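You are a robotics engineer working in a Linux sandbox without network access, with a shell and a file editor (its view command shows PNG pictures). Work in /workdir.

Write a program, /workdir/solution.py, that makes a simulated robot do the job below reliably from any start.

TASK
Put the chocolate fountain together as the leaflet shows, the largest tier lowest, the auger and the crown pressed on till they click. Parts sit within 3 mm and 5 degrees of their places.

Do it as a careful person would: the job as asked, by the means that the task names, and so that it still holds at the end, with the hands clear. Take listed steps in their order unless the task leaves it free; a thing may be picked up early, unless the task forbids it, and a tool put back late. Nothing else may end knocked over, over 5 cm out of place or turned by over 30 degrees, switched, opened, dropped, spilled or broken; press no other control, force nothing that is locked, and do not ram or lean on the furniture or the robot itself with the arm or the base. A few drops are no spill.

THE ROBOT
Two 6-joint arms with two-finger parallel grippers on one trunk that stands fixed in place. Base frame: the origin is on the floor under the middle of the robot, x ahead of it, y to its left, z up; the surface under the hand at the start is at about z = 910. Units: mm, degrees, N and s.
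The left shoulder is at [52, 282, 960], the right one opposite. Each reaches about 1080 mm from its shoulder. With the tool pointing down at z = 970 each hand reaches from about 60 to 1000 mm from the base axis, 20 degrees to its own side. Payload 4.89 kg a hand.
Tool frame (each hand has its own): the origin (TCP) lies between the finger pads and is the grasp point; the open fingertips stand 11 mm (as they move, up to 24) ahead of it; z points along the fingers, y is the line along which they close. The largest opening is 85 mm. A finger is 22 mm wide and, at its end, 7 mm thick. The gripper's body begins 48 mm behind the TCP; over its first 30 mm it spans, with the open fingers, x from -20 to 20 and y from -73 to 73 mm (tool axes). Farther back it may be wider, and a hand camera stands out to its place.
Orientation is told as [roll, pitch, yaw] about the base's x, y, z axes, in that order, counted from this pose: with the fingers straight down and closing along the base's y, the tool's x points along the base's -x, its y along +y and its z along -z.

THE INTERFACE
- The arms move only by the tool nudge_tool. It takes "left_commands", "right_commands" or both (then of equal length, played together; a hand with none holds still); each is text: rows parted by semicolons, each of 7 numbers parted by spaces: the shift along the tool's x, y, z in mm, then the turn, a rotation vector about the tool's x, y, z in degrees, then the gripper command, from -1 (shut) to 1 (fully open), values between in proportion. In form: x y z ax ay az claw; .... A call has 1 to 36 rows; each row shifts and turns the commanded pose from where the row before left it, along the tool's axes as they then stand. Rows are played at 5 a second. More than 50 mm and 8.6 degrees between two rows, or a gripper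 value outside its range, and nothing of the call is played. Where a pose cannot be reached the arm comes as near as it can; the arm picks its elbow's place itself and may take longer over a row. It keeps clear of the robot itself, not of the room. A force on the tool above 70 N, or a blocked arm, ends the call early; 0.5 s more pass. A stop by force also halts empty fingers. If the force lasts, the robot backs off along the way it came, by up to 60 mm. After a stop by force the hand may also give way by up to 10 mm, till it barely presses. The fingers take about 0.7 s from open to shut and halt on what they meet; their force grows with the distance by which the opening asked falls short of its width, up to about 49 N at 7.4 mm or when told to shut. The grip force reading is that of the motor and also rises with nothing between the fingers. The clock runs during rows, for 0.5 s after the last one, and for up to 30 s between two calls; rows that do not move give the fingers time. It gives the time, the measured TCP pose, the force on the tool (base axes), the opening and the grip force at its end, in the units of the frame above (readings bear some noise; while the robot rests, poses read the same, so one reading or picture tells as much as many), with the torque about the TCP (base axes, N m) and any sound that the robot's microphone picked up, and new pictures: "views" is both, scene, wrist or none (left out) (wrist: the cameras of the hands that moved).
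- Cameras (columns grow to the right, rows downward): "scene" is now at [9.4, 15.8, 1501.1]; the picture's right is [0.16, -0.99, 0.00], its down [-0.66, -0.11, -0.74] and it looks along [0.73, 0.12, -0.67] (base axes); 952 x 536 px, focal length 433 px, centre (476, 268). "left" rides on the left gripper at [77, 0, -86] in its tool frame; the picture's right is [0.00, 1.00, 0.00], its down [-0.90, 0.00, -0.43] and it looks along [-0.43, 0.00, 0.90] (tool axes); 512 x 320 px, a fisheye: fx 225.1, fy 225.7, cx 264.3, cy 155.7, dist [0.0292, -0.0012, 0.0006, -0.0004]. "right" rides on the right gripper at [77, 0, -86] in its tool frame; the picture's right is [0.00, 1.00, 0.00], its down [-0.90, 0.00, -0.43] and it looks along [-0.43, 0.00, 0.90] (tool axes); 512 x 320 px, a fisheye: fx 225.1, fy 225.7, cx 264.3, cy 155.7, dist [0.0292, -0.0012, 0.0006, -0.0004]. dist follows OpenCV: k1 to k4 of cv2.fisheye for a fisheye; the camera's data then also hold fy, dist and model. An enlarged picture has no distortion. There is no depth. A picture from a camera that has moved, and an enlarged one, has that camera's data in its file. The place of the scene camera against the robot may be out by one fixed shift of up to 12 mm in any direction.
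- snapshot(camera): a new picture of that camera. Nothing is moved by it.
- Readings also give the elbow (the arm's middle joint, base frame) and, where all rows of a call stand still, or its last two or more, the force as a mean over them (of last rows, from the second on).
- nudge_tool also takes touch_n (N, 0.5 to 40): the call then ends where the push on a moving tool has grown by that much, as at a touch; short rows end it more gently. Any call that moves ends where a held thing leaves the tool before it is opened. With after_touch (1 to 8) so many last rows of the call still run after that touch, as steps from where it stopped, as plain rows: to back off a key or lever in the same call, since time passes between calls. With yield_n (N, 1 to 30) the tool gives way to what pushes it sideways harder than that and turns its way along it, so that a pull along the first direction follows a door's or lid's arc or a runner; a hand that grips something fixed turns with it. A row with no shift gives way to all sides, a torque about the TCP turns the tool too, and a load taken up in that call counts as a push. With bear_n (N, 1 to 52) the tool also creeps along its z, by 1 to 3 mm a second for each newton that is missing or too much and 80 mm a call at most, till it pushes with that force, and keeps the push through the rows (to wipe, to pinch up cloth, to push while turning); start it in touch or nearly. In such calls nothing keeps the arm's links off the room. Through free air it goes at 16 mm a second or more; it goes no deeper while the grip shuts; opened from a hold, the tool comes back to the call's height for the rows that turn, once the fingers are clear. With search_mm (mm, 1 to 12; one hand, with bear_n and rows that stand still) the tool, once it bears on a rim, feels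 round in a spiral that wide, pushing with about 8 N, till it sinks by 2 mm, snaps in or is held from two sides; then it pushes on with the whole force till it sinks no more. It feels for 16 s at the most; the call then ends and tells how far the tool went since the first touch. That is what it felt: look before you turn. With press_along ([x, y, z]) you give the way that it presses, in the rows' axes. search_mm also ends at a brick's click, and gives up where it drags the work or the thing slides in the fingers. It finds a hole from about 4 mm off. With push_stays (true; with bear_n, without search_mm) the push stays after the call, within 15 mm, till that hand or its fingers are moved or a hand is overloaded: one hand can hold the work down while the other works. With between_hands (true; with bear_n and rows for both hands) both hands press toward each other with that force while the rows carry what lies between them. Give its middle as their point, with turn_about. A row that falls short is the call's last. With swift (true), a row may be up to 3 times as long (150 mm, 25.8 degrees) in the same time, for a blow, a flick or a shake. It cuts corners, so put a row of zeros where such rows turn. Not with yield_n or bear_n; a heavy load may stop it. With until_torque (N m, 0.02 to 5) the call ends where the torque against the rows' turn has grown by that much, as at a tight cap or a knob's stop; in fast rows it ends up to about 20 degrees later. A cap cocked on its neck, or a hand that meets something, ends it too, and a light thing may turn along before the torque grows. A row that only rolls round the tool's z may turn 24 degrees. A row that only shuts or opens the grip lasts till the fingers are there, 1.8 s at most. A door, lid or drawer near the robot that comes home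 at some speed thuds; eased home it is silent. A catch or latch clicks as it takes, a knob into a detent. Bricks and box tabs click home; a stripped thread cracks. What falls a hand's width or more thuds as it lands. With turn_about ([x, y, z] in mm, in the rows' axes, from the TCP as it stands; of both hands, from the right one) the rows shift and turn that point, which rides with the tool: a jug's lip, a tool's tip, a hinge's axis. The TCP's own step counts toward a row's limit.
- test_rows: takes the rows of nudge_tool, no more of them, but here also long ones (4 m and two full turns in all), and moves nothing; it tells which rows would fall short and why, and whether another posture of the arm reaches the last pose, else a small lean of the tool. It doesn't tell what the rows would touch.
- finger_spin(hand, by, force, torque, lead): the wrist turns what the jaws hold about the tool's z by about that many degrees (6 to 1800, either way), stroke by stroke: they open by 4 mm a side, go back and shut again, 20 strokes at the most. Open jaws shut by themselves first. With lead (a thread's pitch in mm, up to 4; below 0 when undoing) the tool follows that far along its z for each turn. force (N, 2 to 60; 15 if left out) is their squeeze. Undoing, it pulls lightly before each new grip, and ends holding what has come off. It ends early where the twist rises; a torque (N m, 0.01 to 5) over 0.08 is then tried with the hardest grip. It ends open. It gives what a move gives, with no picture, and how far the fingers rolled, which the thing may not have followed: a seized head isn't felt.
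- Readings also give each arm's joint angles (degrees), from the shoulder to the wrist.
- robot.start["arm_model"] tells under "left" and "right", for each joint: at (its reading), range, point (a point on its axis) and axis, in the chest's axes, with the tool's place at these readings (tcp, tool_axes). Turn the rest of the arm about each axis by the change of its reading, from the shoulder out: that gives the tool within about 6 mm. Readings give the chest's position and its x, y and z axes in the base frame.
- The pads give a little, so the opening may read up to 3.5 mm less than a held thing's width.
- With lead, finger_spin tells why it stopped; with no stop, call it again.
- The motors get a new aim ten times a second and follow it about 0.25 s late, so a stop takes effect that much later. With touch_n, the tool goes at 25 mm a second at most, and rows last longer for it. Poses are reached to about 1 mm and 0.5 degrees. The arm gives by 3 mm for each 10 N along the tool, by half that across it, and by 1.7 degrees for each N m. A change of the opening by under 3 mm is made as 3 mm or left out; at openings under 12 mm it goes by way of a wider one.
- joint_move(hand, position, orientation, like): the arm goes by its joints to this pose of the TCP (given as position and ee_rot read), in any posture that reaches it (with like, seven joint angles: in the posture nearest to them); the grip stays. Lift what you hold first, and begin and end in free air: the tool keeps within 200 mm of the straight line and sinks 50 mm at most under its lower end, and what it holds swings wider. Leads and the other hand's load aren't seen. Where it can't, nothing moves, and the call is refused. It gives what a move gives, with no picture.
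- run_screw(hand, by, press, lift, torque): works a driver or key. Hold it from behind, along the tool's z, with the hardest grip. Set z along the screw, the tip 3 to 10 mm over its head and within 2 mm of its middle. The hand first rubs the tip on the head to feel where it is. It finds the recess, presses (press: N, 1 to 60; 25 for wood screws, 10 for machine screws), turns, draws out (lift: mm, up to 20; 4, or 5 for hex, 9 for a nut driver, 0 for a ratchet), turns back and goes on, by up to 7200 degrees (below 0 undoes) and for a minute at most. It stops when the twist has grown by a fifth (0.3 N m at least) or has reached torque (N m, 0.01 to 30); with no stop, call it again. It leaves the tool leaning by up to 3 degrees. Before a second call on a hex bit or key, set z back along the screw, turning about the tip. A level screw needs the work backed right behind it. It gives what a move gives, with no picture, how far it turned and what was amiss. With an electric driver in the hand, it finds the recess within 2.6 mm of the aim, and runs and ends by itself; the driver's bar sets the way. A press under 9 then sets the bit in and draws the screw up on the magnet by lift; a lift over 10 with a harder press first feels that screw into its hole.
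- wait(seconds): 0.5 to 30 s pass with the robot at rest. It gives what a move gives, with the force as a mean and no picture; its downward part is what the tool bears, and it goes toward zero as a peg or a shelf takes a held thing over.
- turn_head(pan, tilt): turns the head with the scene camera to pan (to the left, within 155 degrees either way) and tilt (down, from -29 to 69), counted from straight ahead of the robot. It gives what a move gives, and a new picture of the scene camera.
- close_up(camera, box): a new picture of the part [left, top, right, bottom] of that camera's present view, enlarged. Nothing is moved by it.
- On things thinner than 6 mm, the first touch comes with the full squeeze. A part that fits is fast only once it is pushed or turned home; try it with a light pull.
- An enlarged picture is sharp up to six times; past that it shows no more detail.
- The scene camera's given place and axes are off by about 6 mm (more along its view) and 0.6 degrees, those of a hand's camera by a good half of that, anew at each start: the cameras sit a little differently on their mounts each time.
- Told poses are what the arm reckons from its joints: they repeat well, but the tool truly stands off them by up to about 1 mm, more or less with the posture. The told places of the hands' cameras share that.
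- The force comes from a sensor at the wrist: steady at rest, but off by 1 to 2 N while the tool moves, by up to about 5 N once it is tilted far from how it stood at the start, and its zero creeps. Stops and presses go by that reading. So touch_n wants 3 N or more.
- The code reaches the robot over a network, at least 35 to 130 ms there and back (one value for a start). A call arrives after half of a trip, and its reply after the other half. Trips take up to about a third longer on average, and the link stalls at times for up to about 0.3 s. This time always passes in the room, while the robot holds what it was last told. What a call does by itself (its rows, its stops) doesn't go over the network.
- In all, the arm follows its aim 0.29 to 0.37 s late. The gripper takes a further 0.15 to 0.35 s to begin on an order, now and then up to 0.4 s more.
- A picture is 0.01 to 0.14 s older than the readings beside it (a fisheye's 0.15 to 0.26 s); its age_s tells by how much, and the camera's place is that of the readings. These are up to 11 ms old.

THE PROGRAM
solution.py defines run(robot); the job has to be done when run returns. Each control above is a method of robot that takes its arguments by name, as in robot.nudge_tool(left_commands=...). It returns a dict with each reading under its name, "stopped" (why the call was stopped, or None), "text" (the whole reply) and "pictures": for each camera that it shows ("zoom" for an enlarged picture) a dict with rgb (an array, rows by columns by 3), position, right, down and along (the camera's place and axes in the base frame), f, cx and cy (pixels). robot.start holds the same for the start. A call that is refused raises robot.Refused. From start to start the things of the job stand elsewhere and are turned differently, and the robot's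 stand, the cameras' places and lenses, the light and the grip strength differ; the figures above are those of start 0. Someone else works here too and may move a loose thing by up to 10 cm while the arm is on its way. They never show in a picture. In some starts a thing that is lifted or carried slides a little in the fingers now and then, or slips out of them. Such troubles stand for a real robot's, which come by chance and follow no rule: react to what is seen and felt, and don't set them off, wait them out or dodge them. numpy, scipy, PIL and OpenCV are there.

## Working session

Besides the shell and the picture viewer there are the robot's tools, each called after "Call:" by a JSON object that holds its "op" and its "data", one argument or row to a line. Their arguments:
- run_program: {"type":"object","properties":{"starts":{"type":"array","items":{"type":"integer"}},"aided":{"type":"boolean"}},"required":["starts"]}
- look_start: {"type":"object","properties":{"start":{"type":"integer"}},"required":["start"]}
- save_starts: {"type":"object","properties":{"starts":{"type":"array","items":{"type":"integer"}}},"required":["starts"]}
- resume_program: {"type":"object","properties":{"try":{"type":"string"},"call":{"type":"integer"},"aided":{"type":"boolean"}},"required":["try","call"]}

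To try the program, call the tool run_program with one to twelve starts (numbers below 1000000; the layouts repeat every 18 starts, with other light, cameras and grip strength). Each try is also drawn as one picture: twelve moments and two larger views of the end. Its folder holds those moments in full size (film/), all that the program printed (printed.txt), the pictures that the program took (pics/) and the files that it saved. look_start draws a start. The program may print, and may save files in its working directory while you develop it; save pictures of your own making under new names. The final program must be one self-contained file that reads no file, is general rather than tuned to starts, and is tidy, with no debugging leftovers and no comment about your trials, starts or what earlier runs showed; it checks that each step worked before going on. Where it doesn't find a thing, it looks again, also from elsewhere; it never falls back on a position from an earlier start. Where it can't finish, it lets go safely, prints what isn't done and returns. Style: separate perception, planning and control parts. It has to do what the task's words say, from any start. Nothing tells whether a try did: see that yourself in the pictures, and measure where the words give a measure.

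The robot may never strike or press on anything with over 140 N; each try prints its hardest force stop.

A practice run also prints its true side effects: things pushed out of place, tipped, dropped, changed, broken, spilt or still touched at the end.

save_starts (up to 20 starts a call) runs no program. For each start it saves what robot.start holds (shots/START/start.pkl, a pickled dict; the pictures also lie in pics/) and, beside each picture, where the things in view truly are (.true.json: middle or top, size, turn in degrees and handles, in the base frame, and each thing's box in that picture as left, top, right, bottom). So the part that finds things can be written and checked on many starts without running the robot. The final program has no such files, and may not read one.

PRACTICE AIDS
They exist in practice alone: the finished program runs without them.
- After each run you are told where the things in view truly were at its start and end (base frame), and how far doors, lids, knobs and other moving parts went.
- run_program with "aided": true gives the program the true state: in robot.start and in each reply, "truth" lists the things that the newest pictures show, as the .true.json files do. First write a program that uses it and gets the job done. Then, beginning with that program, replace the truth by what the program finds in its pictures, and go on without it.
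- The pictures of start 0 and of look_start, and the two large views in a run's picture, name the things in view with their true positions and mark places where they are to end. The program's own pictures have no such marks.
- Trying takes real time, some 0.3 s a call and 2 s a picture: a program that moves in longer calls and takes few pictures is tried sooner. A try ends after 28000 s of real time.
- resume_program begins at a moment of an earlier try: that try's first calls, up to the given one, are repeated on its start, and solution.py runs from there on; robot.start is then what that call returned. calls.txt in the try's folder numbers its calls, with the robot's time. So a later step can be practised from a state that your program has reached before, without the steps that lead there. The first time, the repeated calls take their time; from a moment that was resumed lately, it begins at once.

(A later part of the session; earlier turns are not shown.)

Call:
{"op": "run_program", "data": {
  "starts": [220,221,222,225,228,230,232,216,217,218,223,227]
}}

```text
start 220: the program ran to its end; ended at 633 s after 308 calls; force stops 0; side effects: none; picture: runs/022_start220/film.png
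truly, at the start (base frame, mm): fountain motor base middle [587.0, -269.0, 960.0], turned -90.0 degrees; fountain bowl middle [577.0, -53.0, 941.0], turned -91.0 degrees; fountain tower middle [651.0, 110.0, 1009.0], turned -91.0 degrees; large tier middle [503.0, 116.0, 934.0], turned -78.0 degrees; medium tier middle [537.0, 261.0, 934.0], turned -91.0 degrees; small tier middle [537.0, 430.0, 934.0], turned -42.0 degrees; auger guide middle [664.0, 264.0, 928.0], turned 94.0 degrees; auger middle [653.0, 200.0, 1006.0], turned -91.0 degrees; fountain crown middle [666.0, 381.0, 938.0], turned -72.0 degrees; fountain parts board middle [582.0, 142.0, 922.0], turned -91.0 degrees; cream jug middle [810.0, 242.0, 960.0], turned 150.0 degrees; bean cup middle [777.0, 440.0, 948.0], turned -180.0 degrees
truly, at the end (base frame, mm): fountain motor base middle [587.0, -269.0, 960.0], turned -90.0 degrees; fountain bowl middle [592.0, -269.0, 1002.0], turned -122.0 degrees; fountain tower middle [592.0, -269.0, 1074.0], turned -121.0 degrees; large tier middle [591.0, -268.0, 1055.0], turned -122.0 degrees; medium tier middle [592.0, -269.0, 1091.0], turned -137.0 degrees; small tier middle [592.0, -269.0, 1125.0], turned -102.0 degrees; auger guide middle [592.0, -269.0, 1166.0], turned 21.0 degrees; auger middle [591.0, -269.0, 1085.0], turned -150.0 degrees; fountain crown middle [592.0, -269.0, 1171.0], turned -133.0 degrees; leaflet middle [565.0, -603.0, 1043.0], turned -90.0 degrees
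truly, parts that move: baking top drawer slides from 0 (shut) to 355 (open) mm: 0 at the start, 0 to 0 on the way, 0 at the end; mill crank turns from 0 (shut) to 360 (open) degrees: 0 at the start, 0 to 0 on the way, 0 at the end; kitchen scale tare button slides from 0 (shut) to 2 (open) mm: -0 at the start, -0 to -0 on the way, -0 at the end; mixing left drawer slides from 0 (shut) to 355 (open) mm: 0 at the start, 0 to 0 on the way, 0 at the end; baking second drawer slides from 0 (shut) to 355 (open) mm: 0 at the start, 0 to 0 on the way, 0 at the end; grounds drawer slides from 0 (shut) to 80 (open) mm: 0 at the start, 0 to 0 on the way, 0 at the end
guide, attempt 1: the guide slipped from the fingers
The fountain is put together.

start 221: the program ran to its end; ended at 606 s after 277 calls; force stops 0; side effects: none; picture: runs/022_start221/film.png
truly, at the start (base frame, mm): fountain motor base middle [510.0, -374.0, 960.0], turned -92.0 degrees; fountain bowl middle [503.0, -169.0, 941.0], turned -3.0 degrees; fountain tower middle [631.0, -84.0, 1009.0], turned -26.0 degrees; large tier middle [502.0, 35.0, 934.0], turned -89.0 degrees; medium tier middle [492.0, 175.0, 934.0], turned -89.0 degrees; small tier middle [471.0, 314.0, 934.0], turned -165.0 degrees; auger guide middle [588.0, 207.0, 928.0], turned -18.0 degrees; auger middle [611.0, 119.0, 1006.0], turned -89.0 degrees; fountain crown middle [612.0, 303.0, 938.0], turned 73.0 degrees; fountain parts board middle [541.0, 58.0, 922.0], turned -89.0 degrees; orange half middle [720.0, -354.0, 940.0], turned 90.0 degrees; kitchen scale tare button middle [714.0, -135.0, 929.0], slid to -0.0 (shut 0.0, open 2.0); cream jug middle [760.0, 142.0, 960.0], turned 150.0 degrees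; orange half middle [732.0, -437.0, 940.0], turned 90.0 degrees; serving board middle [730.0, -437.0, 916.0], turned 90.0 degrees; dessert spoon middle [789.0, -222.0, 914.0], turned 178.0 degrees
truly, at the end (base frame, mm): fountain motor base middle [510.0, -374.0, 960.0], turned -92.0 degrees; fountain bowl middle [515.0, -375.0, 1002.0], turned -33.0 degrees; fountain tower middle [515.0, -374.0, 1074.0], turned -41.0 degrees; large tier middle [515.0, -374.0, 1055.0], turned -74.0 degrees; medium tier middle [515.0, -374.0, 1091.0], turned -59.0 degrees; small tier middle [515.0, -374.0, 1125.0], turned 129.0 degrees; auger guide middle [515.0, -374.0, 1166.0], turned -63.0 degrees; auger middle [514.0, -374.0, 1085.0], turned -116.0 degrees; fountain crown middle [515.0, -374.0, 1171.0], turned 27.0 degrees; leaflet middle [522.0, -709.0, 1043.0], turned -87.0 degrees
truly, parts that move: kitchen scale tare button slides from 0 (shut) to 2 (open) mm: -0 at the start, -0 to -0 on the way, -0 at the end; baking top drawer slides from 0 (shut) to 355 (open) mm: 0 at the start, 0 to 0 on the way, 0 at the end; mill crank turns from 0 (shut) to 360 (open) degrees: 0 at the start, 0 to 0 on the way, 0 at the end; press arm turns from -62 (shut) to 0 (open) degrees: -61.8 at the start, -61.8 to -61.8 on the way, -61.8 at the end; mixing left drawer slides from 0 (shut) to 355 (open) mm: 0 at the start, 0 to 0 on the way, 0 at the end; baking second drawer slides from 0 (shut) to 355 (open) mm: 0 at the start, 0 to 0 on the way, 0 at the end; grounds drawer slides from 0 (shut) to 80 (open) mm: 0 at the start, 0 to 0 on the way, 0 at the end
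bowl, attempt 1: the bowl is not where it was
The fountain is put together.

start 222: the program ran to its end; ended at 657 s after 306 calls; force stops 0; side effects: none; picture: runs/022_start222/film.png
truly, at the start (base frame, mm): fountain motor base middle [500.0, -421.0, 960.0], turned -93.0 degrees; fountain bowl middle [484.0, -210.0, 941.0], turned -90.0 degrees; fountain tower middle [587.0, -55.0, 1009.0], turned -13.0 degrees; large tier middle [444.0, -37.0, 934.0], turned -90.0 degrees; medium tier middle [404.0, 100.0, 934.0], turned -113.0 degrees; small tier middle [392.0, 260.0, 932.0], turned 150.0 degrees; auger guide middle [511.0, 290.0, 919.0], turned -118.0 degrees; auger middle [554.0, 45.0, 1006.0], turned -90.0 degrees; fountain crown middle [588.0, 129.0, 938.0], turned 179.0 degrees; bean cup middle [677.0, 290.0, 948.0], turned -180.0 degrees; kitchen scale tare button middle [664.0, -185.0, 929.0], slid to -0.0 (shut 0.0, open 2.0); cream jug middle [710.0, 92.0, 960.0], turned 150.0 degrees; orange half middle [670.0, -404.0, 940.0], turned 90.0 degrees; fountain parts board middle [484.0, -15.0, 922.0], turned -90.0 degrees; dessert spoon middle [739.0, -272.0, 914.0], turned 178.0 degrees; kitchen scale middle [750.0, -130.0, 919.0], turned -90.0 degrees
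truly, at the end (base frame, mm): fountain motor base middle [500.0, -421.0, 960.0], turned -93.0 degrees; fountain bowl middle [504.0, -420.0, 1002.0], turned -105.0 degrees; fountain tower middle [504.0, -420.0, 1074.0], turned -45.0 degrees; large tier middle [504.0, -420.0, 1055.0], turned -104.0 degrees; medium tier middle [505.0, -420.0, 1091.0], turned -115.0 degrees; small tier middle [504.0, -420.0, 1125.0], turned 80.0 degrees; auger guide middle [504.0, -420.0, 1166.0], turned 151.0 degrees; auger middle [504.0, -421.0, 1085.0], turned -115.0 degrees; fountain crown middle [504.0, -420.0, 1171.0], turned 170.0 degrees; leaflet middle [481.0, -731.0, 1043.0], turned -88.0 degrees; orange half middle [670.0, -404.0, 940.0], turned 90.0 degrees; orange half middle [682.0, -487.0, 940.0], turned 90.0 degrees; orange half middle [670.0, -570.0, 940.0], turned 90.0 degrees; serving board middle [680.0, -487.0, 916.0], turned 90.0 degrees
truly, parts that move: kitchen scale tare button slides from 0 (shut) to 2 (open) mm: -0 at the start, -0 to -0 on the way, -0 at the end; mill crank turns from 0 (shut) to 360 (open) degrees: 0 at the start, 0 to 0 on the way, 0 at the end; grounds drawer slides from 0 (shut) to 80 (open) mm: 0 at the start, 0 to 0 on the way, 0 at the end; press arm turns from -62 (shut) to 0 (open) degrees: -61.8 at the start, -61.8 to -61.8 on the way, -61.8 at the end; reamer turns from 0 (shut) to 360 (open) degrees: 0 at the start, 0 to 0 on the way, 0 at the end; mixing left drawer slides from 0 (shut) to 355 (open) mm: 0 at the start, 0 to 0 on the way, 0 at the end; baking top drawer slides from 0 (shut) to 355 (open) mm: 0 at the start, 0 to 0 on the way, 0 at the end; baking second drawer slides from 0 (shut) to 355 (open) mm: 0 at the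 start, 0 to 0 on the way, 0 at the end
small tier, attempt 1: the small tier slipped from the fingers
The fountain is put together.

start 225: the program ran to its end; ended at 713 s after 345 calls; force stops 0; side effects: none; picture: runs/022_start225/film.png
truly, at the start (base frame, mm): fountain motor base middle [543.0, -327.0, 960.0], turned -90.0 degrees; fountain bowl middle [524.0, -115.0, 941.0], turned -174.0 degrees; fountain tower middle [593.0, 223.0, 1009.0], turned 134.0 degrees; large tier middle [500.0, 65.0, 934.0], turned -91.0 degrees; medium tier middle [495.0, 205.0, 934.0], turned -91.0 degrees; small tier middle [512.0, 339.0, 934.0], turned -37.0 degrees; auger guide middle [605.0, 373.0, 928.0], turned -93.0 degrees; auger middle [612.0, 145.0, 1006.0], turned -91.0 degrees; fountain crown middle [605.0, 315.0, 938.0], turned -91.0 degrees; fountain parts board middle [541.0, 86.0, 922.0], turned -91.0 degrees
truly, at the end (base frame, mm): fountain motor base middle [543.0, -327.0, 960.0], turned -91.0 degrees; fountain bowl middle [547.0, -327.0, 1002.0], turned 166.0 degrees; fountain tower middle [547.0, -327.0, 1074.0], turned 88.0 degrees; large tier middle [547.0, -327.0, 1055.0], turned -150.0 degrees; medium tier middle [547.0, -327.0, 1091.0], turned -151.0 degrees; small tier middle [547.0, -328.0, 1125.0], turned -100.0 degrees; auger guide middle [547.0, -327.0, 1166.0], turned -167.0 degrees; auger middle [547.0, -327.0, 1085.0], turned -138.0 degrees; fountain crown middle [547.0, -327.0, 1171.0], turned -141.0 degrees; leaflet middle [529.0, -655.0, 1043.0], turned -94.0 degrees
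truly, parts that move: baking top drawer slides from 0 (shut) to 355 (open) mm: 0 at the start, 0 to 0 on the way, 0 at the end; mill crank turns from 0 (shut) to 360 (open) degrees: 0 at the start, 0 to 0 on the way, 0 at the end; kitchen scale tare button slides from 0 (shut) to 2 (open) mm: -0 at the start, -0 to -0 on the way, -0 at the end; mixing left drawer slides from 0 (shut) to 355 (open) mm: 0 at the start, 0 to 0 on the way, 0 at the end; baking second drawer slides from 0 (shut) to 355 (open) mm: 0 at the start, 0 to 0 on the way, 0 at the end; grounds drawer slides from 0 (shut) to 80 (open) mm: 0 at the start, 0 to 0 on the way, 0 at the end
large tier, attempt 1: the large tier slipped from the fingers
large tier, attempt 2: the large tier slipped from the fingers
The fountain is put together.

start 228: the program ran to its end; ended at 608 s after 271 calls; force stops 0; side effects: none; picture: runs/022_start228/film.png
truly, at the start (base frame, mm): fountain motor base middle [603.0, -415.0, 960.0], turned 166.0 degrees; fountain bowl middle [624.0, -218.0, 941.0], turned 98.0 degrees; fountain tower middle [659.0, -87.0, 1009.0], turned 72.0 degrees; large tier middle [516.0, -40.0, 934.0], turned 93.0 degrees; medium tier middle [536.0, 103.0, 934.0], turned -90.0 degrees; small tier middle [498.0, 266.0, 932.0], turned 135.0 degrees; auger guide middle [637.0, 112.0, 928.0], turned -68.0 degrees; auger middle [654.0, 45.0, 1006.0], turned -90.0 degrees; fountain crown middle [659.0, 224.0, 938.0], turned 115.0 degrees; fountain parts board middle [584.0, -15.0, 922.0], turned -90.0 degrees; cream jug middle [810.0, 92.0, 960.0], turned 150.0 degrees
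truly, at the end (base frame, mm): fountain motor base middle [603.0, -415.0, 960.0], turned 166.0 degrees; fountain bowl middle [602.0, -420.0, 1002.0], turned 101.0 degrees; fountain tower middle [602.0, -420.0, 1074.0], turned 73.0 degrees; large tier middle [602.0, -420.0, 1055.0], turned 98.0 degrees; medium tier middle [602.0, -420.0, 1091.0], turned -120.0 degrees; small tier middle [602.0, -420.0, 1125.0], turned 49.0 degrees; auger guide middle [602.0, -420.0, 1166.0], turned -98.0 degrees; auger middle [602.0, -419.0, 1085.0], turned -125.0 degrees; fountain crown middle [602.0, -420.0, 1171.0], turned 83.0 degrees
truly, parts that move: mill crank turns from 0 (shut) to 360 (open) degrees: 0 at the start, 0 to 0 on the way, 0 at the end; kitchen scale tare button slides from 0 (shut) to 2 (open) mm: -0 at the start, -0 to -0 on the way, -0 at the end; mixing left drawer slides from 0 (shut) to 355 (open) mm: 0 at the start, 0 to 0 on the way, 0 at the end; baking top drawer slides from 0 (shut) to 355 (open) mm: 0 at the start, 0 to 0 on the way, 0 at the end; baking second drawer slides from 0 (shut) to 355 (open) mm: 0 at the start, 0 to 0 on the way, 0 at the end; grounds drawer slides from 0 (shut) to 80 (open) mm: 0 at the start, 0 to 0 on the way, 0 at the end
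The fountain is put together.

start 230: the program ran to its end; ended at 605 s after 284 calls; force stops 0; side effects: none; picture: runs/022_start230/film.png
truly, at the start (base frame, mm): fountain motor base middle [533.0, -282.0, 960.0], turned 88.0 degrees; fountain bowl middle [567.0, -68.0, 941.0], turned -100.0 degrees; fountain tower middle [593.0, 100.0, 1009.0], turned -89.0 degrees; large tier middle [483.0, 107.0, 934.0], turned -89.0 degrees; medium tier middle [448.0, 251.0, 934.0], turned 111.0 degrees; small tier middle [444.0, 389.0, 934.0], turned 148.0 degrees; auger guide middle [594.0, 244.0, 928.0], turned -108.0 degrees; auger middle [592.0, 190.0, 1006.0], turned -89.0 degrees; fountain crown middle [602.0, 333.0, 938.0], turned -132.0 degrees; fountain parts board middle [523.0, 130.0, 922.0], turned -89.0 degrees; bean cup middle [727.0, 390.0, 948.0], turned -180.0 degrees; cream jug middle [760.0, 192.0, 960.0], turned 150.0 degrees; kitchen scale tare button middle [714.0, -85.0, 929.0], slid to -0.0 (shut 0.0, open 2.0); orange half middle [720.0, -304.0, 940.0], turned 90.0 degrees
truly, at the end (base frame, mm): fountain motor base middle [533.0, -282.0, 960.0], turned 88.0 degrees; fountain bowl middle [528.0, -281.0, 1002.0], turned -133.0 degrees; fountain tower middle [529.0, -281.0, 1074.0], turned -119.0 degrees; large tier middle [529.0, -281.0, 1055.0], turned -167.0 degrees; medium tier middle [529.0, -281.0, 1091.0], turned 51.0 degrees; small tier middle [529.0, -282.0, 1125.0], turned 81.0 degrees; auger guide middle [529.0, -282.0, 1166.0], turned -168.0 degrees; auger middle [528.0, -282.0, 1085.0], turned -153.0 degrees; fountain crown middle [529.0, -281.0, 1171.0], turned -169.0 degrees; leaflet middle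 [539.0, -646.0, 1043.0], turned -89.0 degrees
truly, parts that move: kitchen scale tare button slides from 0 (shut) to 2 (open) mm: -0 at the start, -0 to -0 on the way, -0 at the end; baking top drawer slides from 0 (shut) to 355 (open) mm: 0 at the start, 0 to 0 on the way, 0 at the end; mill crank turns from 0 (shut) to 360 (open) degrees: 0 at the start, 0 to 0 on the way, 0 at the end; mixing left drawer slides from 0 (shut) to 355 (open) mm: 0 at the start, 0 to 0 on the way, 0 at the end; press arm turns from -62 (shut) to 0 (open) degrees: -61.8 at the start, -61.8 to -61.8 on the way, -61.8 at the end; baking second drawer slides from 0 (shut) to 355 (open) mm: 0 at the start, 0 to 0 on the way, 0 at the end
crown, attempt 1: the crown is not where it was
The fountain is put together.

start 232: the program ran to its end; ended at 620 s after 277 calls; force stops 0; side effects: none; picture: runs/022_start232/film.png
truly, at the start (base frame, mm): fountain motor base middle [536.0, -387.0, 960.0], turned 92.0 degrees; fountain bowl middle [540.0, -144.0, 941.0], turned -88.0 degrees; fountain tower middle [596.0, -27.0, 1009.0], turned 5.0 degrees; large tier middle [452.0, 29.0, 934.0], turned 177.0 degrees; medium tier middle [478.0, 166.0, 934.0], turned -88.0 degrees; small tier middle [465.0, 322.0, 934.0], turned 179.0 degrees; auger guide middle [601.0, 159.0, 928.0], turned 122.0 degrees; auger middle [599.0, 114.0, 1006.0], turned -88.0 degrees; fountain crown middle [609.0, 326.0, 938.0], turned -10.0 degrees; fountain parts board middle [531.0, 51.0, 922.0], turned -88.0 degrees; orange half middle [720.0, -354.0, 940.0], turned 90.0 degrees; kitchen scale tare button middle [714.0, -135.0, 929.0], slid to -0.0 (shut 0.0, open 2.0); orange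 half middle [732.0, -437.0, 940.0], turned 90.0 degrees; cream jug middle [760.0, 142.0, 960.0], turned 150.0 degrees; serving board middle [730.0, -437.0, 916.0], turned 90.0 degrees; dessert spoon middle [789.0, -222.0, 914.0], turned 178.0 degrees
truly, at the end (base frame, mm): fountain motor base middle [536.0, -387.0, 960.0], turned 92.0 degrees; fountain bowl middle [531.0, -386.0, 1002.0], turned -103.0 degrees; fountain tower middle [531.0, -387.0, 1074.0], turned -25.0 degrees; large tier middle [531.0, -386.0, 1055.0], turned 162.0 degrees; medium tier middle [531.0, -387.0, 1091.0], turned -162.0 degrees; small tier middle [531.0, -387.0, 1125.0], turned 129.0 degrees; auger guide middle [531.0, -387.0, 1166.0], turned 46.0 degrees; auger middle [531.0, -387.0, 1085.0], turned -110.0 degrees; fountain crown middle [531.0, -387.0, 1171.0], turned -53.0 degrees; leaflet middle [525.0, -726.0, 1043.0], turned -92.0 degrees
truly, parts that move: kitchen scale tare button slides from 0 (shut) to 2 (open) mm: -0 at the start, -0 to -0 on the way, -0 at the end; baking top drawer slides from 0 (shut) to 355 (open) mm: 0 at the start, 0 to 0 on the way, 0 at the end; mill crank turns from 0 (shut) to 360 (open) degrees: 0 at the start, 0 to 0 on the way, 0 at the end; press arm turns from -62 (shut) to 0 (open) degrees: -61.8 at the start, -61.8 to -61.8 on the way, -61.8 at the end; mixing left drawer slides from 0 (shut) to 355 (open) mm: 0 at the start, 0 to 0 on the way, 0 at the end; baking second drawer slides from 0 (shut) to 355 (open) mm: 0 at the start, 0 to 0 on the way, 0 at the end; grounds drawer slides from 0 (shut) to 80 (open) mm: 0 at the start, 0 to 0 on the way, 0 at the end
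The fountain is put together.

start 216: the program ran to its end; ended at 719 s after 351 calls; force stops 0; side effects: none; picture: runs/022_start216/film.png
truly, at the start (base frame, mm): fountain motor base middle [603.0, -236.0, 960.0], turned -90.0 degrees; fountain bowl middle [546.0, -29.0, 941.0], turned -174.0 degrees; fountain tower middle [654.0, 155.0, 1009.0], turned -90.0 degrees; large tier middle [544.0, 163.0, 934.0], turned -90.0 degrees; medium tier middle [512.0, 347.0, 934.0], turned 61.0 degrees; small tier middle [523.0, 485.0, 932.0], turned 147.0 degrees; auger guide middle [703.0, 58.0, 922.0], turned 54.0 degrees; auger middle [654.0, 245.0, 1006.0], turned -90.0 degrees; fountain crown middle [656.0, 317.0, 938.0], turned -34.0 degrees; fountain parts board middle [584.0, 185.0, 922.0], turned -90.0 degrees; orange half middle [770.0, -204.0, 940.0], turned 90.0 degrees; orange half middle [782.0, -287.0, 940.0], turned 90.0 degrees; serving board middle [780.0, -287.0, 916.0], turned 90.0 degrees; cream jug middle [810.0, 292.0, 960.0], turned 150.0 degrees; orange half middle [770.0, -370.0, 940.0], turned 90.0 degrees; kitchen scale tare button middle [764.0, 15.0, 929.0], slid to -0.0 (shut 0.0, open 2.0)
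truly, at the end (base frame, mm): fountain motor base middle [602.0, -236.0, 960.0], turned -90.0 degrees; fountain bowl middle [606.0, -236.0, 1002.0], turned 156.0 degrees; fountain tower middle [606.0, -235.0, 1074.0], turned -141.0 degrees; large tier middle [606.0, -235.0, 1055.0], turned -113.0 degrees; medium tier middle [607.0, -235.0, 1091.0], turned -2.0 degrees; small tier middle [606.0, -236.0, 1125.0], turned 86.0 degrees; auger guide middle [606.0, -236.0, 1166.0], turned 68.0 degrees; auger middle [607.0, -236.0, 1085.0], turned -144.0 degrees; fountain crown middle [606.0, -235.0, 1171.0], turned -82.0 degrees; leaflet middle [593.0, -553.0, 1043.0], turned -91.0 degrees
truly, parts that move: kitchen scale tare button slides from 0 (shut) to 2 (open) mm: -0 at the start, -0 to -0 on the way, -0 at the end; baking top drawer slides from 0 (shut) to 355 (open) mm: 0 at the start, 0 to 0 on the way, 0 at the end; mill crank turns from 0 (shut) to 360 (open) degrees: 0 at the start, 0 to 0 on the way, 0 at the end; mixing left drawer slides from 0 (shut) to 355 (open) mm: 0 at the start, 0 to 0 on the way, 0 at the end; baking second drawer slides from 0 (shut) to 355 (open) mm: 0 at the start, 0 to 0 on the way, 0 at the end
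tower, attempt 1: the tower slipped from the fingers
tower, attempt 2: the tower slipped from the fingers
The fountain is put together.

start 217: the program ran to its end; ended at 661 s after 303 calls; force stops 0; side effects: none; picture: runs/022_start217/film.png
truly, at the start (base frame, mm): fountain motor base middle [504.0, -374.0, 960.0], turned -93.0 degrees; fountain bowl middle [557.0, -176.0, 941.0], turned -63.0 degrees; fountain tower middle [758.0, -37.0, 949.0], turned -93.0 degrees; large tier middle [493.0, 16.0, 934.0], turned -91.0 degrees; medium tier middle [488.0, 156.0, 934.0], turned -91.0 degrees; small tier middle [484.0, 273.0, 934.0], turned -91.0 degrees; auger guide middle [608.0, 148.0, 928.0], turned 65.0 degrees; auger middle [605.0, 95.0, 1006.0], turned -91.0 degrees; fountain crown middle [583.0, 311.0, 938.0], turned 101.0 degrees; fountain parts board middle [533.0, 37.0, 922.0], turned -91.0 degrees; orange half middle [720.0, -354.0, 940.0], turned 90.0 degrees; kitchen scale tare button middle [714.0, -135.0, 929.0], slid to -0.0 (shut 0.0, open 2.0); orange half middle [732.0, -437.0, 940.0], turned 90.0 degrees; serving board middle [730.0, -437.0, 916.0], turned 90.0 degrees; dessert spoon middle [789.0, -222.0, 914.0], turned 178.0 degrees; cream jug middle [760.0, 142.0, 960.0], turned 150.0 degrees
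truly, at the end (base frame, mm): fountain motor base middle [503.0, -374.0, 960.0], turned -92.0 degrees; fountain bowl middle [507.0, -375.0, 1002.0], turned -83.0 degrees; fountain tower middle [508.0, -375.0, 1074.0], turned -153.0 degrees; large tier middle [508.0, -374.0, 1055.0], turned -71.0 degrees; medium tier middle [508.0, -374.0, 1091.0], turned -58.0 degrees; small tier middle [508.0, -375.0, 1125.0], turned -141.0 degrees; auger guide middle [507.0, -374.0, 1166.0], turned 3.0 degrees; auger middle [508.0, -374.0, 1085.0], turned -140.0 degrees; fountain crown middle [508.0, -375.0, 1171.0], turned 60.0 degrees; leaflet middle [529.0, -682.0, 1043.0], turned -88.0 degrees
truly, parts that move: kitchen scale tare button slides from 0 (shut) to 2 (open) mm: -0 at the start, -0 to -0 on the way, -0 at the end; baking top drawer slides from 0 (shut) to 355 (open) mm: 0 at the start, 0 to 0 on the way, 0 at the end; mill crank turns from 0 (shut) to 360 (open) degrees: 0 at the start, 0 to 0 on the way, 0 at the end; press arm turns from -62 (shut) to 0 (open) degrees: -61.8 at the start, -61.8 to -61.8 on the way, -61.8 at the end; mixing left drawer slides from 0 (shut) to 355 (open) mm: 0 at the start, 0 to 0 on the way, 0 at the end; baking second drawer slides from 0 (shut) to 355 (open) mm: 0 at the start, 0 to 0 on the way, 0 at the end; grounds drawer slides from 0 (shut) to 80 (open) mm: 0 at the start, 0 to 0 on the way, 0 at the end
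large tier, attempt 1: the large tier slipped from the fingers
The fountain is put together.

start 218: the program ran to its end; ended at 623 s after 281 calls; force stops 0; side effects: none; picture: runs/022_start218/film.png
truly, at the start (base frame, mm): fountain motor base middle [644.0, -227.0, 960.0], turned -93.0 degrees; fountain bowl middle [688.0, -36.0, 941.0], turned -90.0 degrees; fountain tower middle [757.0, 130.0, 1009.0], turned -90.0 degrees; large tier middle [647.0, 137.0, 934.0], turned -90.0 degrees; medium tier middle [638.0, 277.0, 934.0], turned -90.0 degrees; small tier middle [585.0, 440.0, 931.0], turned 145.0 degrees; auger guide middle [759.0, 270.0, 928.0], turned -169.0 degrees; auger middle [757.0, 220.0, 1006.0], turned -90.0 degrees; fountain crown middle [719.0, 413.0, 938.0], turned 61.0 degrees; fountain parts board middle [687.0, 159.0, 922.0], turned -90.0 degrees
truly, at the end (base frame, mm): fountain motor base middle [644.0, -227.0, 960.0], turned -93.0 degrees; fountain bowl middle [648.0, -228.0, 1002.0], turned -104.0 degrees; fountain tower middle [648.0, -228.0, 1074.0], turned -120.0 degrees; large tier middle [647.0, -228.0, 1055.0], turned -130.0 degrees; medium tier middle [648.0, -228.0, 1091.0], turned -134.0 degrees; small tier middle [648.0, -228.0, 1125.0], turned 81.0 degrees; auger guide middle [648.0, -228.0, 1166.0], turned 129.0 degrees; auger middle [648.0, -227.0, 1085.0], turned -88.0 degrees; fountain crown middle [648.0, -228.0, 1171.0], turned 0.0 degrees; leaflet middle [684.0, -554.0, 1043.0], turned -92.0 degrees
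truly, parts that move: kitchen scale tare button slides from 0 (shut) to 2 (open) mm: -0 at the start, -0 to -0 on the way, -0 at the end; mixing left drawer slides from 0 (shut) to 355 (open) mm: 0 at the start, 0 to 0 on the way, 0 at the end; baking top drawer slides from 0 (shut) to 355 (open) mm: 0 at the start, 0 to 0 on the way, 0 at the end; baking second drawer slides from 0 (shut) to 355 (open) mm: 0 at the start, 0 to 0 on the way, 0 at the end; mill crank turns from 0 (shut) to 360 (open) degrees: 0 at the start, 0 to 0 on the way, 0 at the end
The fountain is put together.

start 223: the program ran to its end; ended at 799 s after 356 calls; force stops 0; side effects: cream jug tipped; spilled 257 ml or g; cream jug was pushed out of place; something was spilt; picture: runs/022_start223/film.png
truly, at the start (base frame, mm): fountain motor base middle [611.0, -358.0, 960.0], turned -80.0 degrees; fountain bowl middle [518.0, -151.0, 941.0], turned 19.0 degrees; fountain tower middle [807.0, 73.0, 931.0], turned 62.0 degrees; large tier middle [530.0, 23.0, 934.0], turned -90.0 degrees; medium tier middle [521.0, 163.0, 934.0], turned -90.0 degrees; small tier middle [513.0, 339.0, 933.0], turned 0.0 degrees; auger guide middle [673.0, 199.0, 928.0], turned 51.0 degrees; auger middle [640.0, 105.0, 1006.0], turned -90.0 degrees; fountain crown middle [648.0, 299.0, 938.0], turned 60.0 degrees; fountain parts board middle [570.0, 45.0, 922.0], turned -90.0 degrees
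truly, at the end (base frame, mm): fountain motor base middle [611.0, -358.0, 960.0], turned -80.0 degrees; fountain bowl middle [615.0, -357.0, 1002.0], turned 12.0 degrees; fountain tower middle [615.0, -357.0, 1074.0], turned -164.0 degrees; large tier middle [615.0, -356.0, 1055.0], turned -120.0 degrees; medium tier middle [615.0, -357.0, 1091.0], turned -134.0 degrees; small tier middle [615.0, -357.0, 1125.0], turned -60.0 degrees; auger guide middle [615.0, -357.0, 1166.0], turned 21.0 degrees; auger middle [615.0, -357.0, 1085.0], turned -120.0 degrees; fountain crown middle [615.0, -357.0, 1171.0], turned 16.0 degrees; leaflet middle [586.0, -675.0, 1043.0], turned -88.0 degrees
truly, parts that move: kitchen scale tare button slides from 0 (shut) to 2 (open) mm: -0 at the start, -0 to -0 on the way, -0 at the end; mixing left drawer slides from 0 (shut) to 355 (open) mm: 0 at the start, 0 to 0 on the way, 0 at the end; baking top drawer slides from 0 (shut) to 355 (open) mm: 0 at the start, 0 to 0 on the way, 0 at the end; grounds drawer slides from 0 (shut) to 80 (open) mm: 0 at the start, 0 to 0 on the way, 0 at the end; baking second drawer slides from 0 (shut) to 355 (open) mm: 0 at the start, 0 to 0 on the way, 0 at the end
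tower, attempt 1: the fingers met something on the way to the tower
tower, attempt 2: the fingers met something on the way to the tower
tower, attempt 3: the tower is not where it was
The fountain is put together.

start 227: the program ran to its end; ended at 734 s after 346 calls; force stops 0; side effects: none; picture: runs/022_start227/film.png
truly, at the start (base frame, mm): fountain motor base middle [573.0, -378.0, 960.0], turned -90.0 degrees; fountain bowl middle [560.0, -194.0, 941.0], turned 87.0 degrees; fountain tower middle [684.0, -67.0, 1009.0], turned -103.0 degrees; large tier middle [544.0, 13.0, 934.0], turned -90.0 degrees; medium tier middle [557.0, 150.0, 934.0], turned 106.0 degrees; small tier middle [495.0, 336.0, 931.0], turned 20.0 degrees; auger guide middle [702.0, 13.0, 923.0], turned 84.0 degrees; auger middle [654.0, 95.0, 1006.0], turned -90.0 degrees; fountain crown middle [632.0, 303.0, 938.0], turned 83.0 degrees; fountain parts board middle [584.0, 35.0, 922.0], turned -90.0 degrees; cream jug middle [810.0, 142.0, 960.0], turned 150.0 degrees; bean cup middle [777.0, 340.0, 948.0], turned -180.0 degrees; kitchen scale tare button middle [764.0, -135.0, 929.0], slid to -0.0 (shut 0.0, open 2.0); orange half middle [770.0, -354.0, 940.0], turned 90.0 degrees; baking top drawer middle [639.0, 110.0, 764.0], slid to 0.0 (shut 0.0, open 355.0); orange half middle [782.0, -437.0, 940.0], turned 90.0 degrees
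truly, at the end (base frame, mm): fountain motor base middle [573.0, -378.0, 960.0], turned -90.0 degrees; fountain bowl middle [577.0, -378.0, 1002.0], turned 81.0 degrees; fountain tower middle [577.0, -378.0, 1074.0], turned -113.0 degrees; large tier middle [577.0, -378.0, 1055.0], turned -172.0 degrees; medium tier middle [577.0, -378.0, 1091.0], turned 51.0 degrees; small tier middle [577.0, -378.0, 1125.0], turned -54.0 degrees; auger guide middle [577.0, -378.0, 1166.0], turned -13.0 degrees; auger middle [577.0, -378.0, 1085.0], turned -127.0 degrees; fountain crown middle [577.0, -378.0, 1171.0], turned 41.0 degrees; leaflet middle [580.0, -718.0, 1043.0], turned -91.0 degrees
truly, parts that move: kitchen scale tare button slides from 0 (shut) to 2 (open) mm: -0 at the start, -0 to -0 on the way, -0 at the end; baking top drawer slides from 0 (shut) to 355 (open) mm: 0 at the start, 0 to 0 on the way, 0 at the end; mixing left drawer slides from 0 (shut) to 355 (open) mm: 0 at the start, 0 to 0 on the way, 0 at the end; baking second drawer slides from 0 (shut) to 355 (open) mm: 0 at the start, 0 to 0 on the way, 0 at the end; grounds drawer slides from 0 (shut) to 80 (open) mm: 0 at the start, 0 to 0 on the way, 0 at the end
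tower, attempt 1: the tower slipped from the fingers
guide, attempt 1: the guide slipped from the fingers
The fountain is put together.
```

```bash
cd /workdir; sed -n '/== tower/,/== large/p' runs/022_start223/log.txt | cut -c1-220; head -3 runs/022_start223/log.txt | cut -c1-500
```

```text
[79] == tower
[84] #9 confirm tower [731.86 115.89 929.94] d [ 3.    0.11 -1.51] tilt 90.03 m 0.48 [0.38 0.55]
[88] #10 confirm tower [728.91 115.39 932.1 ] d [-2.95 -0.5   2.16] tilt 90.09 m 0.55 [0.47 0.56]
[91] tower, attempt 1: the fingers met something on the way to the tower
[99] fountain [ 0.1   0.09 -0.93] 0.49
[99] places [array([809.,  73., 931.]), array([783.,  71., 949.]), array([832.,  56., 934.])]
[102] #11 confirm tower [731.8  115.9  929.99] d [ 2.32  0.36 -1.84] tilt 90.00 m 0.48 [0.37 0.55]
[107] #12 confirm tower [730.71 115.78 930.72] d [-1.09 -0.13  0.73] tilt 90.02 m 0.46 [0.32 0.56]
[111] #13 confirm tower [727.98 113.75 931.73] d [-2.73 -2.03  1.01] tilt 90.02 m 0.49 [0.35 0.56]
[114] tower, attempt 2: the fingers met something on the way to the tower
[122] fountain [ 0.07  0.   -0.91] 0.50
[122] places [array([804.,  66., 931.]), array([778.,  65., 949.])]
[126] #14 confirm tower [728.4  109.85 928.93] d [ 3.43  0.44 -2.79] tilt 89.98 m 0.47 [0.34 0.57]
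[131] #15 confirm tower [726.5  108.6  929.87] d [-1.89 -1.25  0.94] tilt 90.00 m 0.43 [0.22 0.59]
[134] #16 confirm tower [730.75 108.87 939.3 ] d [4.25 0.27 9.44] tilt 95.50 m 0.07 [0.01 0.12]
[134] tower, attempt 3: the tower is not where it was
[142] fountain [ 0.04  0.01 -0.91] 0.50
[142] places [array([796.,  43., 931.]), array([686., -49., 941.]), array([770.,  43., 949.]), array([ 666.,  -11., 1019.])]
[145] #17 confirm tower [708.01  23.32 932.81] d [-0.74  0.27  0.91] tilt 90.71 m 0.46 [0.58 0.29]
[149] #18 confirm tower [707.39  24.07 930.71] d [-0.62  0.75 -2.1 ] tilt 89.84 m 0.35 [0.53 0.1 ]
[153] #19 confirm tower [707.71  24.37 930.02] d [ 0.32  0.3  -0.69] tilt 89.65 m 0.34 [0.57 0.09]
[158] gripped right 42.00 43.10 [-0.4  0.5 -0.2] [ 0.09  0.32 -0.86]
[162] put down [ 607.3  -164.57  942.29] [0.2 0.1 0.3]
[168] #20 confirm tower [ 611.21 -166.43  940.24] d [ 3.91 -1.86 -2.05] tilt 90.98 m 0.34 [0.19 0.47]
[173] gripped right 29.20 43.30 [-0.2  1.1 -1. ] [-0.27  0.37  0.27]
[180]    own scene [-0.55  0.13 -0.13] 0.58 left [0.04 0.08 0.32] 0.58 right [-0.08  0.43  0.19] 0.42
[180] #21 mate auger [ 615.78 -356.74  998.  ] d [0.05 0.49 0.  ] tilt 0.00 m 0.58 []
[180] shifts [-0.93  0.75  1.64] [-0.53  1.81 -0.21] [-0.05 -1.1   0.02]
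[180]    own scene [-1.6   1.09  0.54] 0.66 left [-0.08 -0.29 -1.09] 0.54 right [ 0.44 -0.14 -1.24] 0.43
[180] #22 held tower [ 616.62 -357.03 1187.91] d [  1.47   0.62 -10.07] tilt 2.62 m 0.54 []
[181] corrected [-0.84  0.29 -5.91] 2.62 left [-0.46 -1.67 -0.08] 0.38
[184]    own scene [-0.17  0.04  0.31] 0.58 left [-0.04  0.76  0.13] 0.54 right [-0.05 -0.27  0.23] 0.39
[184] #23 mate auger [ 615.89 -356.81  998.  ] d [ 0.11 -0.07  0.  ] tilt 0.00 m 0.54 []
[184] shifts [-0.72  0.69  1.13] [-0.44  1.02 -0.54] [ 0.04 -0.86 -0.41]
[184]    own scene [-1.36  0.97  0.07] 0.66 left [ 0.01 -0.69 -0.95] 0.55 right [ 0.37 -0.23 -1.18] 0.41
[184] #24 held tower [ 616.03 -355.28 1181.62] d [-0.21 -0.21 -0.46] tilt 0.36 m 0.55 []
[185] corrected [-0.14 -1.54  0.38] 0.36 left [ 0.03  1.18 -0.42] 0.39
[186] lower 240 True [ -0.03   0.12 240.22] [-0.5  0.9 -1.6]
[188] lower 92 True [-0.63 -0.78 90.92] [-0.5  0.9 -1.9]
[189] lower 70 False [-0.32  0.12 74.12] [-0.2  0.4  0.3]
[194]    own scene [-0.02  0.03 -0.07] 0.52 left [ 0.16 -2.46 -0.07] 0.45 right [-0.69  0.04 -0.09] 0.38
[194] #25 see tower [ 616.1  -357.09  983.86] d [ 0.21 -0.27 -0.14] tilt 0.16 m 0.46 []
[194] on fountain [ 0.21 -0.27 -0.14]
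[194] == large tier
 survey 0.44 [569.  45. 919.] base [ 615. -356.  960.] t0 bowl [ 518. -151.  941.] t0 auger [ 641.  105. 1006.] t0 tower [808.  73. 931.] t90 large tier [531.  23. 934.] t0 medium tier [523. 163. 934.] t0 small tier [515. 339. 933.] t14 crown [650. 298. 938.] t1 guide [674. 198. 928.] t0
[31] == bowl
[34] #1 confirm bowl [ 518.1  -150.76  918.95] d [ 0.12 -0.18 -0.3 ] tilt 0.31 m 0.50 [0.44 0.54]
```

View /workdir/runs/022_start223/film.png

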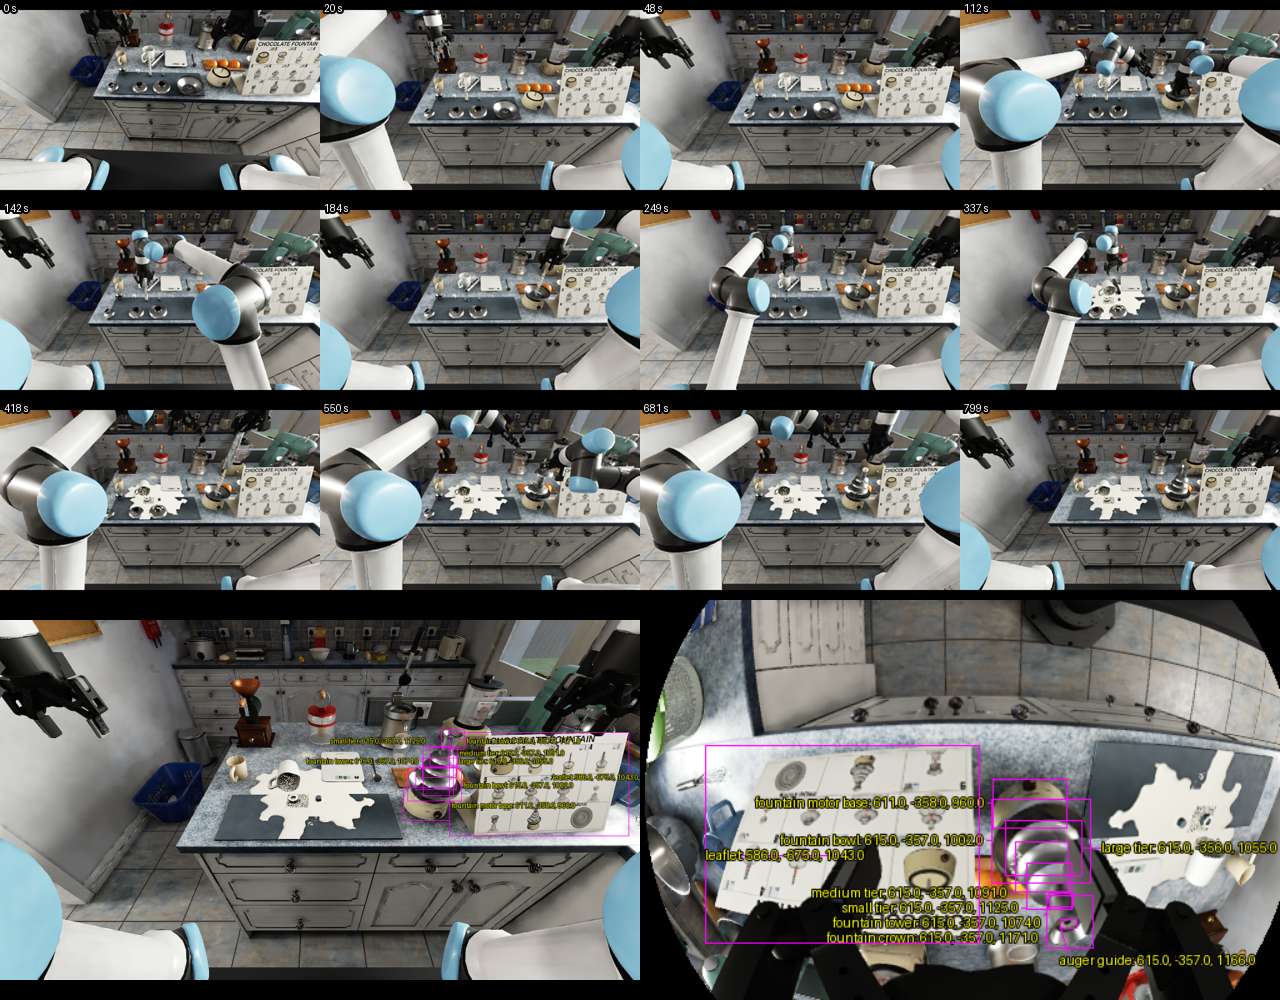

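```bash
cd /workdir; cat dev/shownote.py | head -40; ls runs/022_start223/film runs/022_start223/pics | head -40; sed -n 78,135p runs/022_start223/calls.txt | cut -c1-150 | grep -v close_up; python3 dev/shownote.py runs/022_start223 9 10 13 15 16 17
```

```text
exec(open('/workdir/dev/load.py').read())
def load_note(run,k):
    N=pickle.load(open(glob.glob(f'/workdir/runs/{run}*/note{k:03d}.pkl')[0],'rb'))
    N['views']=[undump(v) for v in N['views']];N['fit']=Pose(*N['fit']);N['guess']=Pose(*N['guess']);N['part']=SHAPES[N['part']]
    N['parts']={SHAPES[n]:Pose(*p) for n,p in N['parts'].items()};N['hands']=[(Hand(w),Pose(R,p)) for w,R,p in N['hands']]
    return N
if __name__=='__main__':
    ims=[];plain='-p' in sys.argv;full='-f' in sys.argv
    for k in [int(a) for a in sys.argv[2:] if a[0]!='-']:
        N=load_note(sys.argv[1],k)
        for v in N['views']:
            if plain:
                h=v.rgb.shape[0];x=(v.rgb.shape[1]-h)//2;ims.append(cv2.resize(v.rgb[:,x:x+h],(420,420),interpolation=cv2.INTER_AREA))
            elif full:
                im=overlay(v,[(N['part'],N['fit'])],crop=False);h=v.rgb.shape[0];x=(v.rgb.shape[1]-h)//2;ims.append(cv2.resize(im[:,x:x+h],(420,420),interpolation=cv2.INTER_AREA))
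            else: ims.append(overlay(v,[(N['part'],N['fit'])],S=2,size=420))
    grid(ims,3)
runs/022_start223/film:
00_0s.png
01_20s.png
02_48s.png
03_112s.png
04_142s.png
05_184s.png
06_249s.png
07_337s.png
08_418s.png
09_550s.png
10_681s.png
11_799s.png

runs/022_start223/pics:
000_left.json
000_left.png
000_right.json
000_right.png
000_scene.json
000_scene.png
001_scene.json
001_scene.png
006_zoom.json
006_zoom.png
009_zoom.json
009_zoom.png
011_zoom.json
011_zoom.png
014_zoom.json
014_zoom.png
016_zoom.json
016_zoom.png
020_zoom.json
020_zoom.png
023_zoom.json
023_zoom.png
025_zoom.json
025_zoom.png
028_zoom.json
80 183.6 s nudge_tool
81 185.6 s nudge_tool
82 191.0 s nudge_tool
85 199.1 s nudge_tool
86 204.7 s nudge_tool
89 206.8 s nudge_tool
90 208.6 s nudge_tool
91 210.3 s nudge_tool
92 212.5 s nudge_tool
93 218.1 s nudge_tool
100 236.8 s nudge_tool
103 242.6 s nudge_tool
104 244.2 s nudge_tool
105 249.2 s nudge_tool
108 253.3 s nudge_tool
109 257.9 s nudge_tool
112 260.0 s nudge_tool
113 261.8 s nudge_tool
114 263.1 s nudge_tool
115 265.3 s nudge_tool
116 270.9 s nudge_tool
123 285.3 s nudge_tool
124 290.7 s nudge_tool
127 296.5 s nudge_tool
128 298.3 s nudge_tool
129 303.3 s nudge_tool
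132 310.3 s nudge_tool
135 312.8 s nudge_toolTraceback (most recent call last):
  File "/workdir/dev/shownote.py", line 10, in <module>
    N=load_note(sys.argv[1],k)
  File "/workdir/dev/shownote.py", line 3, in load_note
    N=pickle.load(open(glob.glob(f'/workdir/runs/{run}*/note{k:03d}.pkl')[0],'rb'))
                       ~~~~~~~~~~~~~~~~~~~~~~~~~~~~~~~~~~~~~~~~~~~~~~~~~~^^^
IndexError: list index out of range
```

```bash
cd /workdir; python3 dev/shownote.py 022_start223 9 10 13 15 16 17 -f
```

```text
(no output)
```

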